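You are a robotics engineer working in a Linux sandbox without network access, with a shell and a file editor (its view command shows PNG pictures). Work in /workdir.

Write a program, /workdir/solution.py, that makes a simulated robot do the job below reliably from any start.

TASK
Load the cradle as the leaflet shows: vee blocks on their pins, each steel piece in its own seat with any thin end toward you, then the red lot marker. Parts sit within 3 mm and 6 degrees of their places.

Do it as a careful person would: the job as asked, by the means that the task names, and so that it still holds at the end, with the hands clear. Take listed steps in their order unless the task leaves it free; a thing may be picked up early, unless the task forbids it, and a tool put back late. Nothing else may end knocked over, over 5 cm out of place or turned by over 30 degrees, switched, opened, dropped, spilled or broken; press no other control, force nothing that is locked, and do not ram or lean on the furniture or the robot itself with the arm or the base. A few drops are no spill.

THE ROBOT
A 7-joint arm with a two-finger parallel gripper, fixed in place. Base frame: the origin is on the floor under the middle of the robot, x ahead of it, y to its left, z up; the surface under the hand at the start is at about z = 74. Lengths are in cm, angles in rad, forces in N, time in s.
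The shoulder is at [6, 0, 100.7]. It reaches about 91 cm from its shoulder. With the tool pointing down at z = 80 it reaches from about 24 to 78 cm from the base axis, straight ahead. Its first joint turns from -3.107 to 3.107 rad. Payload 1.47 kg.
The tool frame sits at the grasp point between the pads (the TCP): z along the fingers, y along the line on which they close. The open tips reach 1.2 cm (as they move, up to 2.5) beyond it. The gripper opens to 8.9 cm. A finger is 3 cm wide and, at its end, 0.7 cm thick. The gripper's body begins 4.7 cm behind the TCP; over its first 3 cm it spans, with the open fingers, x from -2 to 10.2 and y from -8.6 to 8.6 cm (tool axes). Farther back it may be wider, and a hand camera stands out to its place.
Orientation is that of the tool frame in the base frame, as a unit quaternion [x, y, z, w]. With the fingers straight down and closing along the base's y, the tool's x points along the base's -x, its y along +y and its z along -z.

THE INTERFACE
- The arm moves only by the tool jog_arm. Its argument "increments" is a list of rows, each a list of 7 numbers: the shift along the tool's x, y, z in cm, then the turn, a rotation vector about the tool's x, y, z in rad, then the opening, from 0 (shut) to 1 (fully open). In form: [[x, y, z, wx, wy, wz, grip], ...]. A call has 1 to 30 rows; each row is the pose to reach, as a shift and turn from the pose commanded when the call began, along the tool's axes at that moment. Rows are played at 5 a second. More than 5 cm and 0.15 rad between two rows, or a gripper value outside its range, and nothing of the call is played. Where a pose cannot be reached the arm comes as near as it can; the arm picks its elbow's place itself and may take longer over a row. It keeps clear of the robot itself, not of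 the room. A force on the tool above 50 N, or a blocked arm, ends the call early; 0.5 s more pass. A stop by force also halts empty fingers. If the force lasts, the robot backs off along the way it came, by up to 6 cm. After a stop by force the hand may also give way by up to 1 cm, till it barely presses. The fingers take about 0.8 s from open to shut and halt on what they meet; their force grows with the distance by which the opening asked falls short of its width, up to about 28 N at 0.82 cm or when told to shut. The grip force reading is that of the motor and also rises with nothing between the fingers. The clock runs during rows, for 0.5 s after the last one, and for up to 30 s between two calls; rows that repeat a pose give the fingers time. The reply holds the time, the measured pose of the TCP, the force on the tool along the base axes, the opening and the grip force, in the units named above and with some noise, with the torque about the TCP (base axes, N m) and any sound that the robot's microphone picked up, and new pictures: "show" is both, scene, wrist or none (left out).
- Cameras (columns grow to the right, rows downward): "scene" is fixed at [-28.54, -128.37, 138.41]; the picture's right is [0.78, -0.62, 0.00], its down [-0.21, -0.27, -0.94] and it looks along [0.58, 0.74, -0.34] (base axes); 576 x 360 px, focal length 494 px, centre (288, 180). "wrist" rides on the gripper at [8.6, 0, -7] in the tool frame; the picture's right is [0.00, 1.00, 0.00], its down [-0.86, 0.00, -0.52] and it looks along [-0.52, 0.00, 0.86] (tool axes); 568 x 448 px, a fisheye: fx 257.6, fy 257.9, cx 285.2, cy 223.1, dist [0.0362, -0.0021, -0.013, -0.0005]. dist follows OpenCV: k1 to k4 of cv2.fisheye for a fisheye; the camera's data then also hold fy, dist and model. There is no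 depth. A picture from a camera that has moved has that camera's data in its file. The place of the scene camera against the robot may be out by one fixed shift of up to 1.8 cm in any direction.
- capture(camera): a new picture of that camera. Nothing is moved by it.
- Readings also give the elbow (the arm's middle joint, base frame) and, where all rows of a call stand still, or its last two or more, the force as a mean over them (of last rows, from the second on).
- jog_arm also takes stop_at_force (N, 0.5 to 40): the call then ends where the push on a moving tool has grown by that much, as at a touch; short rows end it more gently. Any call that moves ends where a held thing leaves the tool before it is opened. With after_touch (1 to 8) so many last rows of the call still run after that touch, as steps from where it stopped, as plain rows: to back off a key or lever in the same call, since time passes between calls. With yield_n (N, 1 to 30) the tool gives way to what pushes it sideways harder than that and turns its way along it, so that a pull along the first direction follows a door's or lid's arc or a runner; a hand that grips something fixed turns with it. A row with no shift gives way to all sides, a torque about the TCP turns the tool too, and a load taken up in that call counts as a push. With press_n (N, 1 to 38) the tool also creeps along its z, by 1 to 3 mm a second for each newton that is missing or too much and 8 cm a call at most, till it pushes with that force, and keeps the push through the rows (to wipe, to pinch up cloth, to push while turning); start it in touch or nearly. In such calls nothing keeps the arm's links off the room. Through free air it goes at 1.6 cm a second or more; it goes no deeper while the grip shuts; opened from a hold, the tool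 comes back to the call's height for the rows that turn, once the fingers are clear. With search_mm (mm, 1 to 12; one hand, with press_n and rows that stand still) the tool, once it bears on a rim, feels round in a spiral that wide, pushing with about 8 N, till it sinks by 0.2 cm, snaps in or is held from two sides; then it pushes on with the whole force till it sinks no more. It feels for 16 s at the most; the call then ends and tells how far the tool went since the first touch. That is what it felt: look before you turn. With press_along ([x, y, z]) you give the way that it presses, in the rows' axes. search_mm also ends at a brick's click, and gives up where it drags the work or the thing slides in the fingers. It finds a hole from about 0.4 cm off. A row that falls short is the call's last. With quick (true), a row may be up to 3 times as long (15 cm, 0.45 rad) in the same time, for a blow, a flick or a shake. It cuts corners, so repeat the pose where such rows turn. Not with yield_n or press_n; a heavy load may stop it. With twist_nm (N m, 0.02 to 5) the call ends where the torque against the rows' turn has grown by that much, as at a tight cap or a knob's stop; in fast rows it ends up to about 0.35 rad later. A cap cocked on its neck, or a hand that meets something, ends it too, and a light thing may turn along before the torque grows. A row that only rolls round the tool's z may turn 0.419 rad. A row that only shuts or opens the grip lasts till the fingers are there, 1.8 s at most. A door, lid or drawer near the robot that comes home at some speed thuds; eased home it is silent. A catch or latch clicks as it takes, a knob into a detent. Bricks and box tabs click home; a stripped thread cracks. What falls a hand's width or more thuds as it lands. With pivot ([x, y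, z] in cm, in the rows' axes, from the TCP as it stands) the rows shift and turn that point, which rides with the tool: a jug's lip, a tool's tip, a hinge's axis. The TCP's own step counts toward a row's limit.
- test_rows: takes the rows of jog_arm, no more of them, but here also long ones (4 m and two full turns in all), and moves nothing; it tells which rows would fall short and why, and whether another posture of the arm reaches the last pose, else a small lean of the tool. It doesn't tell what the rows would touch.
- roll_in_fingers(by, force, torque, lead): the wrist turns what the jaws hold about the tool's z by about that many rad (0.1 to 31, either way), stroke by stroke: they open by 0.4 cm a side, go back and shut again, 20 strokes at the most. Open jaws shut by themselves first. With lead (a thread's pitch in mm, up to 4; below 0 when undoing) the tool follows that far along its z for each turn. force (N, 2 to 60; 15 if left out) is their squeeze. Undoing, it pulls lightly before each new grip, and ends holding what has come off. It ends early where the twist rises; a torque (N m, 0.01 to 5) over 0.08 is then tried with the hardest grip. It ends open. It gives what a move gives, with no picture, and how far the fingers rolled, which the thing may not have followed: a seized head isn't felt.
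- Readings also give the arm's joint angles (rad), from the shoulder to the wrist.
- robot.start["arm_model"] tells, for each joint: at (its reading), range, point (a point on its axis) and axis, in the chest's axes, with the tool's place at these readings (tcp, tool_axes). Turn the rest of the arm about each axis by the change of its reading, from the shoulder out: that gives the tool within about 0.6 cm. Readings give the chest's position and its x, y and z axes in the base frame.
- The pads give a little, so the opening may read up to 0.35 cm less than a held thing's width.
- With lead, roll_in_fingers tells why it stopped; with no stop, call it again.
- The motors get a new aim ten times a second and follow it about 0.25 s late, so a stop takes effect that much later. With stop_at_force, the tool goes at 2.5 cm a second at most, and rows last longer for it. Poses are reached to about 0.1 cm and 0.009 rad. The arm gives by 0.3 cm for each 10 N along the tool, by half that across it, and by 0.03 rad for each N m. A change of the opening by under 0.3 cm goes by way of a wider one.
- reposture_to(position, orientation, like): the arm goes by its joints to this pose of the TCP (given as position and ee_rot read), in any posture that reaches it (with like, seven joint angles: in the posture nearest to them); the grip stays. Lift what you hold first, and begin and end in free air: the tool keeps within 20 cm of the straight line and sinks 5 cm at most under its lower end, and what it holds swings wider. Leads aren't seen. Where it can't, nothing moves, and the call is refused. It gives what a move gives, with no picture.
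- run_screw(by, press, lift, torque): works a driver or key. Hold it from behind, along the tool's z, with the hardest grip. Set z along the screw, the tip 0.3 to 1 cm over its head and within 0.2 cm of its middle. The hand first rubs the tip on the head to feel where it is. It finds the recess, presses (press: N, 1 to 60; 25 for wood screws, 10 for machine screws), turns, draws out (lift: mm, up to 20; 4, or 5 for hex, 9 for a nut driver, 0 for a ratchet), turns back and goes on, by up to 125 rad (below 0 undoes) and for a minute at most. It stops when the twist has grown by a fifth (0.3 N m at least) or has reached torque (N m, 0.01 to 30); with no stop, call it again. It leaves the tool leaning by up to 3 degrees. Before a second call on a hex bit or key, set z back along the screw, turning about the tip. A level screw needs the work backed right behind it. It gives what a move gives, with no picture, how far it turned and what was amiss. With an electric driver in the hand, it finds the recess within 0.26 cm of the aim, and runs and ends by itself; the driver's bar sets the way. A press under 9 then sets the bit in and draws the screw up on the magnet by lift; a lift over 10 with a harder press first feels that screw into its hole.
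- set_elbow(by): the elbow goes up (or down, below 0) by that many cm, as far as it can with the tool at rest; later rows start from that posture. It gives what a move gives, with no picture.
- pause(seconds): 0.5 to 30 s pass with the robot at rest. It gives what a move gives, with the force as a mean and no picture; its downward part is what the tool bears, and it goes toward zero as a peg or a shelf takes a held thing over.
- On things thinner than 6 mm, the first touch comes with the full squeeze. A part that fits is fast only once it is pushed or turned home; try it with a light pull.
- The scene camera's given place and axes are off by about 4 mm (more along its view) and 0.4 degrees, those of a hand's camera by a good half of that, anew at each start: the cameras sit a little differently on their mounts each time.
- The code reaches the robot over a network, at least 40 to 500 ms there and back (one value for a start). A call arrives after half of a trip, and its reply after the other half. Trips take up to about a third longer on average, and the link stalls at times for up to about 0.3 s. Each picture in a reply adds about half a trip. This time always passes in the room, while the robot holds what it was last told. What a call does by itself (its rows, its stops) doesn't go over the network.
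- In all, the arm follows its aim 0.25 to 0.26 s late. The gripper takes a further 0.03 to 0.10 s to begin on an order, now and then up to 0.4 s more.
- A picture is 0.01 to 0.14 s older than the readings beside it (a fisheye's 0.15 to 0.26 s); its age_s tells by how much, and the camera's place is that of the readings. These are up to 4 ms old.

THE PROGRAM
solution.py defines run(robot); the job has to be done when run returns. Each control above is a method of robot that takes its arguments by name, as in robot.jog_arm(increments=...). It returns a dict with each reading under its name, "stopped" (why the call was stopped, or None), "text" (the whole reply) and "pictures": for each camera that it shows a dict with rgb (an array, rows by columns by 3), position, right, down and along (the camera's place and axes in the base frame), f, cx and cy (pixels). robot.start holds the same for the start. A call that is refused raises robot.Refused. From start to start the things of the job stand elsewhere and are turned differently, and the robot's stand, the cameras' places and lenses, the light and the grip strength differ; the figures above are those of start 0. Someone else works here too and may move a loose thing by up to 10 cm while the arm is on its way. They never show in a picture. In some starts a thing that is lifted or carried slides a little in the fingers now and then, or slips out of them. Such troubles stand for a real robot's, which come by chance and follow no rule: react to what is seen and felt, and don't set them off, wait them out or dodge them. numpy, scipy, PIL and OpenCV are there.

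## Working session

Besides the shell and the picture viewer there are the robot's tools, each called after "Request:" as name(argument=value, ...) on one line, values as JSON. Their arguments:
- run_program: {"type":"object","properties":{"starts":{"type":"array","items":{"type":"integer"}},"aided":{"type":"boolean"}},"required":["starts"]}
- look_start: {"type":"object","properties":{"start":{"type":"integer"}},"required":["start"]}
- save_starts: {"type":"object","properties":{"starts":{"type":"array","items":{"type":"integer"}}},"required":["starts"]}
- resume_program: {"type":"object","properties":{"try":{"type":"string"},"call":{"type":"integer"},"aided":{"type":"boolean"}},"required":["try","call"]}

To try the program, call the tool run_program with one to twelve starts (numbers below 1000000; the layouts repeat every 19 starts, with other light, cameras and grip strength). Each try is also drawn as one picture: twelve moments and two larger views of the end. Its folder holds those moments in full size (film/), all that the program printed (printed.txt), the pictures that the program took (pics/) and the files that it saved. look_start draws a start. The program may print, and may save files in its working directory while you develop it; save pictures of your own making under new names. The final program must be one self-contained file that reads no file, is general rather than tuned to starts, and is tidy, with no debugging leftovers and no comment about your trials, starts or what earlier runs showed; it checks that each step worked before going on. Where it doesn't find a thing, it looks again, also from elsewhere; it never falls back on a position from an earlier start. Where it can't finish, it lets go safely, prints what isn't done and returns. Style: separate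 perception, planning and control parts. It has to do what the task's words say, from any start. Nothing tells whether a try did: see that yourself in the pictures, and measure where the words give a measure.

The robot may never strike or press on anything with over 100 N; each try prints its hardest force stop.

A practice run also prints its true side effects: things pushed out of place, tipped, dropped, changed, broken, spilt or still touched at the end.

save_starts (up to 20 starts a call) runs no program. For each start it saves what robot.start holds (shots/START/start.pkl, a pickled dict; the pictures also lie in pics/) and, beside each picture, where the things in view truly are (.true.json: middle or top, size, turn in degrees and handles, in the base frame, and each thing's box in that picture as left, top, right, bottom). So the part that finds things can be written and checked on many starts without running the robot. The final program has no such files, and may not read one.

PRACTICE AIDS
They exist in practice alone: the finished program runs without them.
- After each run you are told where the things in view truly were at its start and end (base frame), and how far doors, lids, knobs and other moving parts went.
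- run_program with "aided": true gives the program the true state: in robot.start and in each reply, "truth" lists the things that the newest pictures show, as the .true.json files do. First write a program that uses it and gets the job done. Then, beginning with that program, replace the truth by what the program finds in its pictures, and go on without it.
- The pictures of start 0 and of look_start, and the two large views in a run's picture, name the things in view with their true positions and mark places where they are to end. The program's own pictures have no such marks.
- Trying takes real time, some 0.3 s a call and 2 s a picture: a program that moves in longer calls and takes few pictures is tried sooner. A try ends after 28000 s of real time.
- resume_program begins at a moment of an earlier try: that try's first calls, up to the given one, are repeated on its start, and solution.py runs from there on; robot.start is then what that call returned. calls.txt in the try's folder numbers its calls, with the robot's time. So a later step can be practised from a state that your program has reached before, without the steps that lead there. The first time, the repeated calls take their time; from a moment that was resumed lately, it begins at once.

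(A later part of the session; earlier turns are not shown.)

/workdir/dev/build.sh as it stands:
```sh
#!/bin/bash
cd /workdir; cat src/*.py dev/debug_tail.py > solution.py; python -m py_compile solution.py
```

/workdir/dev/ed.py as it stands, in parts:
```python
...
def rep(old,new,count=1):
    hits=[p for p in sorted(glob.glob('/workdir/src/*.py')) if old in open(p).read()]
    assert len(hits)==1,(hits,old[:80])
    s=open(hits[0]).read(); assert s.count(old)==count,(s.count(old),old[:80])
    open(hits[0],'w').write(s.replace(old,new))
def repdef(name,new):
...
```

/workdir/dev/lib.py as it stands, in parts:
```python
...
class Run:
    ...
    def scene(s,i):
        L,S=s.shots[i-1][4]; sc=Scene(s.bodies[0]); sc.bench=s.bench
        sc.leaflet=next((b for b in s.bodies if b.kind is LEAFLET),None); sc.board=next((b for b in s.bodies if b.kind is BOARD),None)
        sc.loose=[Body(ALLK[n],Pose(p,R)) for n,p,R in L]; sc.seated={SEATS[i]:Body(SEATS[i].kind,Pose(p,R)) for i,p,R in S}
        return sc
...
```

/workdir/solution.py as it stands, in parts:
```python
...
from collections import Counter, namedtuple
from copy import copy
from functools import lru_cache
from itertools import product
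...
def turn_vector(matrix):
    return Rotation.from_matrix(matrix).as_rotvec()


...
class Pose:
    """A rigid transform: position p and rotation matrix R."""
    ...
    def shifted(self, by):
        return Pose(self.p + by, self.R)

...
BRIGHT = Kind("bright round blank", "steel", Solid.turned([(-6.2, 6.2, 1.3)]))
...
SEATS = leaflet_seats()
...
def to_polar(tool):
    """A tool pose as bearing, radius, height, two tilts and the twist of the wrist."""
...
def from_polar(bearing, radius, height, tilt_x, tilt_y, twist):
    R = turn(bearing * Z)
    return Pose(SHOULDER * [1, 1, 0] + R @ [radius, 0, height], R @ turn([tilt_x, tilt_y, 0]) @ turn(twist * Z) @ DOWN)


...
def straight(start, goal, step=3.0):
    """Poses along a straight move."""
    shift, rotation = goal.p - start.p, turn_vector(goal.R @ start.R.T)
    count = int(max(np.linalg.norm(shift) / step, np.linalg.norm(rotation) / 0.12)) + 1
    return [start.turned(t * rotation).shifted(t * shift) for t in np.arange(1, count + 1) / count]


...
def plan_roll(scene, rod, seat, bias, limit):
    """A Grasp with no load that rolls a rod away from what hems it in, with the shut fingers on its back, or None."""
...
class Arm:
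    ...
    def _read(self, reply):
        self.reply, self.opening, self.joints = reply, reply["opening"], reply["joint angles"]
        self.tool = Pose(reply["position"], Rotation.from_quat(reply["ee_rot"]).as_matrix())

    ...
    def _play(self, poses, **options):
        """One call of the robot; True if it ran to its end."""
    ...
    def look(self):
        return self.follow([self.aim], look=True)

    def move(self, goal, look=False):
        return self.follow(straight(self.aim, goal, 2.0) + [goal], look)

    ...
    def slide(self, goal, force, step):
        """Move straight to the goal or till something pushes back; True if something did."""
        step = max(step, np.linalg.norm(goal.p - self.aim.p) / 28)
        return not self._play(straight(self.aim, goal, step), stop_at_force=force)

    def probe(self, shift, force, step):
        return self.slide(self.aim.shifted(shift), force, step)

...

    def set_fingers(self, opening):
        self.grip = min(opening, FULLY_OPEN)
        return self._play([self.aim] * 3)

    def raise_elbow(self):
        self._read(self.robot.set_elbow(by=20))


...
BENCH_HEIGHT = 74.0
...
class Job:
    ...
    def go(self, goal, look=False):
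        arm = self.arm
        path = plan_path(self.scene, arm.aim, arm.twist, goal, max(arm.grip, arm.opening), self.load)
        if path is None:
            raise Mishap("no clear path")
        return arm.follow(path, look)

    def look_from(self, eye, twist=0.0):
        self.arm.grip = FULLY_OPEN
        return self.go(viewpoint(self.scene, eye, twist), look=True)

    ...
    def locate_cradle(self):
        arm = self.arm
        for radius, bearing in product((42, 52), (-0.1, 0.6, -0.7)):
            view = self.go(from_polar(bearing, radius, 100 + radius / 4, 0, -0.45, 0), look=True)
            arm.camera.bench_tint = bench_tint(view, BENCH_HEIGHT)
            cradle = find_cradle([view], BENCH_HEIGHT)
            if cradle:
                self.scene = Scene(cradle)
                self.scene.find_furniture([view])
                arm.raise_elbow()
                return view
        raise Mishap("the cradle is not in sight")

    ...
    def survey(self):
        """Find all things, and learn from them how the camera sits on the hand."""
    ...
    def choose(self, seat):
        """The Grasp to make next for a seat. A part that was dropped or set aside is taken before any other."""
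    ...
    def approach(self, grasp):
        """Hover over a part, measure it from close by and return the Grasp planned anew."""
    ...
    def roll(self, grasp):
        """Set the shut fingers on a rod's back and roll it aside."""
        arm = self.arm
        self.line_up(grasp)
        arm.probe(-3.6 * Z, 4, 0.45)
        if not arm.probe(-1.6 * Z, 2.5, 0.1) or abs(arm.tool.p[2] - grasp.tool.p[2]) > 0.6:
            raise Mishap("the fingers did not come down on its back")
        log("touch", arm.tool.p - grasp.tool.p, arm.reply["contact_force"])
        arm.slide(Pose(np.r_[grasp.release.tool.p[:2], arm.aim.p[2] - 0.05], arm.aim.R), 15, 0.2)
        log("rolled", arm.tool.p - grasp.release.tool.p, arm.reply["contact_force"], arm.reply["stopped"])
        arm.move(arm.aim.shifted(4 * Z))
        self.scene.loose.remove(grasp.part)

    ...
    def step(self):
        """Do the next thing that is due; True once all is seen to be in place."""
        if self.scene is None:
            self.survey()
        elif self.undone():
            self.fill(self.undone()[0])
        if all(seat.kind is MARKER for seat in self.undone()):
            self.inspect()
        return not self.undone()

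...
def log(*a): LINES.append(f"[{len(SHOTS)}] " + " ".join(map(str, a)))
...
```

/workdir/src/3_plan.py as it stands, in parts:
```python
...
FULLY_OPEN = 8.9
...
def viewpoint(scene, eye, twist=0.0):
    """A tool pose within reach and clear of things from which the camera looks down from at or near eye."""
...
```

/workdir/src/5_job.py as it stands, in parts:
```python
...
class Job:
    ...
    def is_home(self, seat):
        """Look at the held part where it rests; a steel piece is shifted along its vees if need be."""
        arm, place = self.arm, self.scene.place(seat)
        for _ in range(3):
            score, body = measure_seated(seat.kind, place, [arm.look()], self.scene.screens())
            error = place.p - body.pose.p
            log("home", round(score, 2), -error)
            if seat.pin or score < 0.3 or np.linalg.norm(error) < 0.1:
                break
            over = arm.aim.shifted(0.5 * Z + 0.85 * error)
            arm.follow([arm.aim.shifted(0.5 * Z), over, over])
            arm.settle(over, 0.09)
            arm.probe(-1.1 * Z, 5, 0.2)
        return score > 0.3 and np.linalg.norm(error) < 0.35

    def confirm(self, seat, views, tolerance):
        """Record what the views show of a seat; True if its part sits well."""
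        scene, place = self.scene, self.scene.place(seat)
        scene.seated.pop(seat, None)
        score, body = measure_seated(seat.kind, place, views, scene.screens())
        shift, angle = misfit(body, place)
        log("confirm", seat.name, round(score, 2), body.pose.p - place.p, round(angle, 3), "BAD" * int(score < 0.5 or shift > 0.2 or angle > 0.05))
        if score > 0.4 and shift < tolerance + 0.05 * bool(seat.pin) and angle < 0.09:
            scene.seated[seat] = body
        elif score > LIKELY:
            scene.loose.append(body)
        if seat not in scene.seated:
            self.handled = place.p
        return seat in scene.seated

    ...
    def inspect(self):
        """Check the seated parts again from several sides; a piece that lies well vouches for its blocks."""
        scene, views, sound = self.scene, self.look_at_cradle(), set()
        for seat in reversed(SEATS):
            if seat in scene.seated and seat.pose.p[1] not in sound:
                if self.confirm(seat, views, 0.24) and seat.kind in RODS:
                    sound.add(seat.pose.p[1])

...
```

View /workdir/tmp/m1.png

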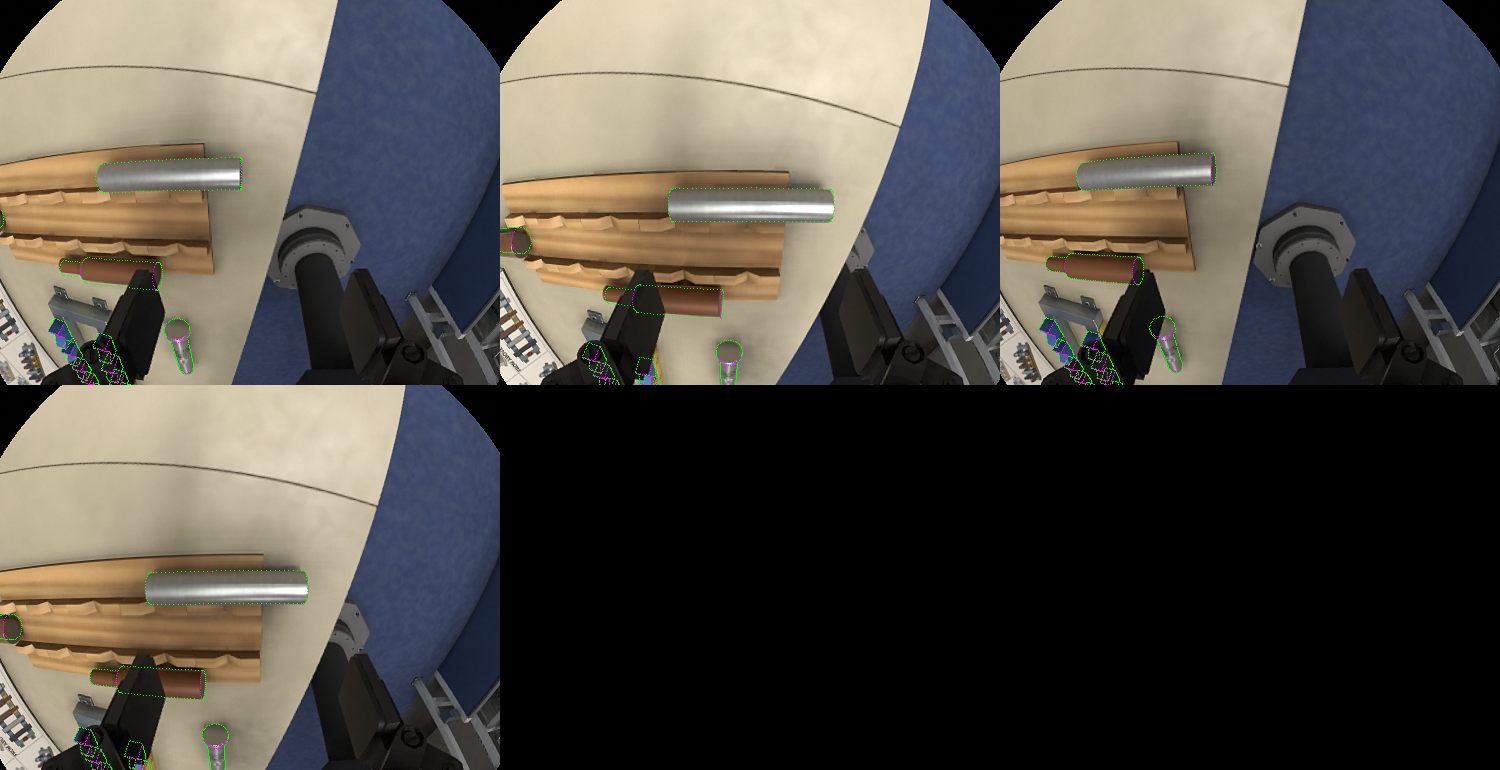

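```bash
cd /workdir/dev && cat ed.py && python - <<'E'
from ed import *
rep('''    def raise_elbow(self):
        self._read(self.robot.set_elbow(by=20))
''','''    def raise_elbow(self, goal):
        """Go by the joints to an upright pose in free air, with the elbow right over the shoulder."""
        bearing, *_, twist = to_polar(goal)
        self._read(self.robot.reposture_to(position=goal.p.tolist(), orientation=Rotation.from_matrix(goal.R).as_quat().tolist(),
                                           like=[bearing, 0, 0, 1.8, 0, 1.4, -twist]))
        self.aim = goal if np.linalg.norm(self.tool.p - goal.p) < 0.4 else self.tool
''')
rep('''                arm.raise_elbow()
''','')
rep('''    def look_from(self, eye, twist=0.0):
''','''    def unwind(self):
        """The elbow creeps aside from move to move; bring it back before a joint meets its stop."""
        arm = self.arm
        if abs(arm.joints[2]) > 0.6:
            high = from_polar(to_polar(arm.tool)[0], 46, BENCH_HEIGHT + 32, 0, 0, np.clip(arm.twist, -1.5, 1.5))
            with suppress(Mishap):
                self.go(high)
            if arm.tool.p[2] > BENCH_HEIGHT + 15:
                arm.raise_elbow(high)
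            log("unwound", arm.tool.p - high.p, turn_vector(arm.tool.R @ high.R.T), arm.joints)

    def look_from(self, eye, twist=0.0):
''')
rep('''from copy import copy
''','''from contextlib import suppress
from copy import copy
''')
rep('''        if self.scene is None:
            self.survey()
''','''        self.unwind()
        if self.scene is None:
            self.survey()
''')
rep('''    def set_fingers(self, opening):
''','''    def rub(self, shift):
        """Move along a surface that the fingertips touch, pressing lightly on it."""
        self._play([self.aim] * 5 + straight(self.aim, self.aim.shifted(shift), 0.2), press_n=5)
        self.probe(-0.5 * Z, 2, 0.1)

    def set_fingers(self, opening):
''')
rep('''        arm.slide(Pose(np.r_[grasp.release.tool.p[:2], arm.aim.p[2] - 0.05], arm.aim.R), 15, 0.2)
''','''        arm.rub(grasp.release.tool.p - grasp.tool.p)
''')
E
cat > exp4.py <<'E'
def main(job):
    job.unwind()
    log(job.arm.reply["text"])
    job.arm.move(job.arm.aim.shifted(-3*Z)); log(job.arm.tool.p - job.arm.aim.p)
E
./build.sh; cat exp4.py >> ../solution.py; grep -n "bright" ../runs/021_start23/log.txt | head -3; awk '$2>465 && $2<480' ../runs/021_start23/calls.txt
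```

```text
import glob
def rep(old,new,count=1):
    hits=[p for p in sorted(glob.glob('/workdir/src/*.py')) if old in open(p).read()]
    assert len(hits)==1,(hits,old[:80])
    s=open(hits[0]).read(); assert s.count(old)==count,(s.count(old),old[:80])
    open(hits[0],'w').write(s.replace(old,new))
def repdef(name,new):
    "replace a function or method by name (new includes its def line, at its indentation)"
    import re
    found=[]
    for p in sorted(glob.glob('/workdir/src/*.py')):
        L=open(p).read().split('\n')
        for i,l in enumerate(L):
            m=re.match(r'( *)def '+re.escape(name.strip())+r'\(',l)
            if m and len(m[1])==len(name)-len(name.lstrip()): found.append((p,L,i,len(m[1])))
    assert len(found)==1,(name,len(found))
    p,L,i,ind=found[0]; j=i+1
    while j<len(L) and (not L[j].strip() or len(L[j])-len(L[j].lstrip())>ind): j+=1
    if new.strip():
        while not L[j-1].strip(): j-=1
    L[i:j]=new.strip('\n').split('\n') if new.strip() else []
    open(p,'w').write('\n'.join(L))
130:[87] == bright round blank for seat 2 471.4
131:[90] measure bright round blank 0.75 [ 0.03  0.02 -0.04]
132:[90] grasp bright round blank 6.4 [-0.98 68.89 79.64  0.    0.   -0.41] 0.3 0 at [-14.4 -40.9   1.9] up [-1.   -0.01 -0.01] in None
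200 465.6 s jog_arm
201 467.4 s jog_arm
202 468.3 s jog_arm
203 469.8 s jog_arm
204 471.4 s jog_arm
```

Request:
resume_program(try="021_start25", call=100, aided=true)

```text
start 25: the program ran to its end; ended at 274 s after 3 calls; force stops 0; side effects: none; picture: runs/022_start25/film.png
truly, at the start (base frame, cm): low vee block middle [42.0, -12.5, 75.3], turned 161.0 degrees; low vee block middle [42.2, 7.9, 75.3], turned -61.0 degrees; low vee block middle [54.2, 14.1, 75.3], turned -161.0 degrees; low vee block middle [59.6, 3.7, 75.3], turned 107.0 degrees; low vee block middle [36.3, 24.8, 75.3], turned -35.0 degrees; low vee block middle [35.4, 12.9, 75.3], turned 25.0 degrees; high vee block middle [70.3, 20.3, 75.6], turned 105.0 degrees; high vee block middle [42.1, 0.4, 75.6], turned -70.0 degrees; low vee block middle [33.8, -12.9, 75.3], turned -60.0 degrees; lot marker middle [38.5, -5.5, 76.2], turned 123.0 degrees; dark round blank middle [57.0, -46.4, 75.4], turned -92.0 degrees; bright round blank middle [35.0, -69.1, 75.3], turned -82.0 degrees; rusty stepped blank middle [57.5, -62.8, 76.1], turned 159.0 degrees; rusty stepped blank middle [37.6, -34.9, 75.5], turned -160.0 degrees; flanged shaft middle [39.5, -53.7, 76.0], turned -94.0 degrees; leaflet middle [74.8, -16.7, 87.3], turned -90.0 degrees
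truly, at the end (base frame, cm): low vee block middle [58.3, -14.8, 77.7], turned -90.0 degrees; low vee block middle [58.3, -27.2, 77.7], turned 90.0 degrees; low vee block middle [76.2, 8.4, 75.3], turned 27.0 degrees; low vee block middle [58.3, -33.4, 77.7], turned -90.0 degrees; low vee block middle [58.3, -8.6, 77.7], turned 90.0 degrees; low vee block middle [36.3, 24.8, 75.3], turned -35.0 degrees; low vee block middle [36.4, 13.1, 75.0], turned 44.0 degrees; high vee block middle [70.3, 20.3, 75.6], turned 105.0 degrees; high vee block middle [42.1, 0.4, 75.6], turned -70.0 degrees; low vee block middle [58.3, -21.0, 77.7], turned 90.0 degrees; lot marker middle [38.5, -5.5, 76.2], turned 123.0 degrees; dark round blank middle [57.0, -46.4, 75.4], turned -92.0 degrees; bright round blank middle [35.0, -69.1, 75.3], turned -82.0 degrees; rusty stepped blank middle [57.5, -62.8, 76.1], turned 159.0 degrees; rusty stepped blank middle [37.6, -34.9, 75.5], turned -160.0 degrees; flanged shaft middle [39.5, -53.7, 76.0], turned -94.0 degrees
-1 mishaps; !!
```

```bash
cd /workdir && cat runs/022_start25/log.txt runs/022_start25/calls.txt | tail -22
```

```text
82 228.8 s jog_arm
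83 231.8 s jog_arm
84 233.0 s jog_arm
85 234.8 s jog_arm
86 236.6 s jog_arm
87 241.4 s jog_arm
88 243.0 s jog_arm
89 244.2 s jog_arm
90 246.9 s jog_arm
91 248.1 s jog_arm
92 250.1 s jog_arm
93 252.3 s jog_arm
94 254.0 s jog_arm
95 255.6 s jog_arm
96 258.2 s jog_arm
97 260.3 s jog_arm
98 262.5 s jog_arm
99 264.5 s jog_arm
100 266.4 s jog_arm
101 269.3 s jog_arm
102 272.5 s reposture_to
103 273.9 s jog_arm
```

```bash
cd /workdir && cat runs/022_start25/log.txt; cat > dev/exp5.py <<'E'
def main(job):
    job.survey()
    seat = [s for s in SEATS if s.kind is BRIGHT][0]
    part = [b for b in job.scene.loose if b.kind is BRIGHT][0]
    g = job.approach(job.choose(seat))
    g = plan_roll(job.scene, g.part, seat, lambda t: 0, 45)
    job.roll(g)
    for i in range(3):
        job.arm.look(); log([t["centre"] for t in job.arm.reply["truth"] if "bright" in t["name"]])
    job.approach(job.choose(seat))
E
dev/build.sh; cat dev/exp5.py >> solution.py
```

```text
[0] unwound [ 0.03  0.   -0.01] [0. 0. 0.] [0.372, -0.065, -0.07, 1.847, -0.003, 1.361, -0.667]
[0] time: 272.5
position: [49.98, 13.57, 105.99]
ee_rot: [0.885, 0.466, 0.0, -0.001]
contact_force: [-0.3, 0.7, -0.3]
wrist_torque: [-0.02, 0.0, -0.02]
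opening: 8.88
grip_force: 0.1
joint angles: [0.372, -0.065, -0.07, 1.847, -0.003, 1.361, -0.667]
elbow: [8.95, 1.06, 130.31]
chest position: [0.0, -0.03, 100.71]
chest axes: [[1.0, 0.0, 0.0], [0.0, 1.0, 0.0], [0.0, 0.0, 1.0]]
[0] [ 0.02 -0.01  0.06]
[0] cpu 0
```

Request:
run_program(starts=[23], aided=true)

```text
start 23: the program ran to its end; ended at 136 s after 33 calls; force stops 0; side effects: none; picture: runs/023_start23/film.png
truly, at the start (base frame, cm): low vee block middle [64.9, 18.1, 75.3], turned -164.0 degrees; low vee block middle [47.5, -13.3, 75.3], turned -49.0 degrees; low vee block middle [75.8, 20.9, 75.3], turned 79.0 degrees; low vee block middle [70.8, -1.9, 75.3], turned 153.0 degrees; low vee block middle [38.2, -17.4, 75.3], turned 104.0 degrees; low vee block middle [38.5, 6.0, 75.3], turned -95.0 degrees; low vee block middle [39.5, -6.5, 75.3], turned -112.0 degrees; high vee block middle [46.6, -5.1, 75.6], turned -81.0 degrees; high vee block middle [55.6, 23.7, 75.6], turned 57.0 degrees; low vee block middle [50.1, -20.0, 75.3], turned 83.0 degrees; lot marker middle [49.8, 8.2, 76.2], turned 125.0 degrees; dark round blank middle [63.1, -37.8, 75.7], turned 100.0 degrees; bright round blank middle [44.5, -56.9, 75.9], turned -80.0 degrees; rusty stepped blank middle [75.8, -45.9, 75.7], turned 106.0 degrees; rusty stepped blank middle [51.9, -44.2, 76.1], turned 100.0 degrees; flanged shaft middle [42.8, -28.9, 75.4], turned -174.0 degrees
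truly, at the end (base frame, cm): low vee block middle [47.5, -13.3, 75.3], turned -49.0 degrees; low vee block middle [38.2, -17.4, 75.3], turned 104.0 degrees; low vee block middle [38.5, 6.0, 75.3], turned -95.0 degrees; low vee block middle [39.5, -6.5, 75.3], turned -112.0 degrees; high vee block middle [46.6, -5.1, 75.6], turned -81.0 degrees; high vee block middle [55.6, 23.7, 75.6], turned 57.0 degrees; low vee block middle [50.1, -20.0, 75.3], turned 83.0 degrees; lot marker middle [49.8, 8.2, 76.2], turned 125.0 degrees; dark round blank middle [63.1, -37.8, 75.7], turned 102.0 degrees; bright round blank middle [44.7, -57.9, 75.9], turned -80.0 degrees; rusty stepped blank middle [75.9, -45.9, 75.7], turned 106.0 degrees; rusty stepped blank middle [51.9, -44.2, 76.1], turned 100.0 degrees; flanged shaft middle [42.8, -28.9, 75.4], turned -174.0 degrees; notched board middle [56.1, -49.8, 74.9], turned 10.0 degrees; green lead middle [46.8, -81.5, 74.3]; green plug middle [59.1, -77.7, 74.7], turned -90.0 degrees
-1 mishaps; !!
```

```bash
cd /workdir && cat runs/023_start23/log.txt
```

```text
[11] touch [ 0.03  0.03 -0.02]
[11] survey [ 59.07 -15.99  73.97] [ 0.01 -0.15 -0.13  0.   -0.    0.   -0.   -0.36  0.08 -0.16] []
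[13] measure bright round blank 0.77 [-0.06 -0.06 -0.36]
[13] grasp bright round blank 7.8 [-0.98 68.94 79.49  0.    0.   -0.42] 0.3 0 at [-14.5 -40.9   1.7] up [-1.  0.  0.] in None
[13] touch [ 0.04 -0.02  0.16] [-0.9, 0.1, 0.4]
[13] rolled [-0.03 -0.02  0.15] [0.8, -0.7, 1.3] stopped in row 4: the force on the tool changed by as much as was asked; the commanded pose now lies on the row's line, as far along as the tool got
[14] [[44.7, -57.9, 75.9]]
[15] [[44.7, -57.9, 75.9]]
[16] [[44.7, -57.9, 75.9]]
[21] measure bright round blank 0.8 [-0.06 -0.04 -0.19]
[21] grasp bright round blank 5.1 [-0.98 69.68 77.78 -0.01  0.    1.16] 3.2 2.6 at [-14.4 -42.    1.8] up [-1.    0.   -0.01] in [0.   0.   2.02]
[21] cpu 57
```

```bash
cd /workdir/dev && python - <<'E'
from ed import *
repdef('    look_from','''
    def look_from(self, eye, twist=0.0):
        """The View from a place, or from as near to it as the hand gets."""
        self.arm.grip = FULLY_OPEN
        try:
            return self.go(viewpoint(self.scene, eye, twist), look=True)
        except Mishap:
            log("!! look fell short")
            return self.arm.look()
''')
rep("self.confirm(seat, views, 0.24)","self.confirm(seat, views, 0.21)")
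rep("np.linalg.norm(error) < 0.1:","np.linalg.norm(error) < 0.08:")
rep("shift < tolerance + 0.05 * bool(seat.pin)","shift < tolerance + 0.07 * bool(seat.pin)")
E
./build.sh
```

```text
(no output)
```

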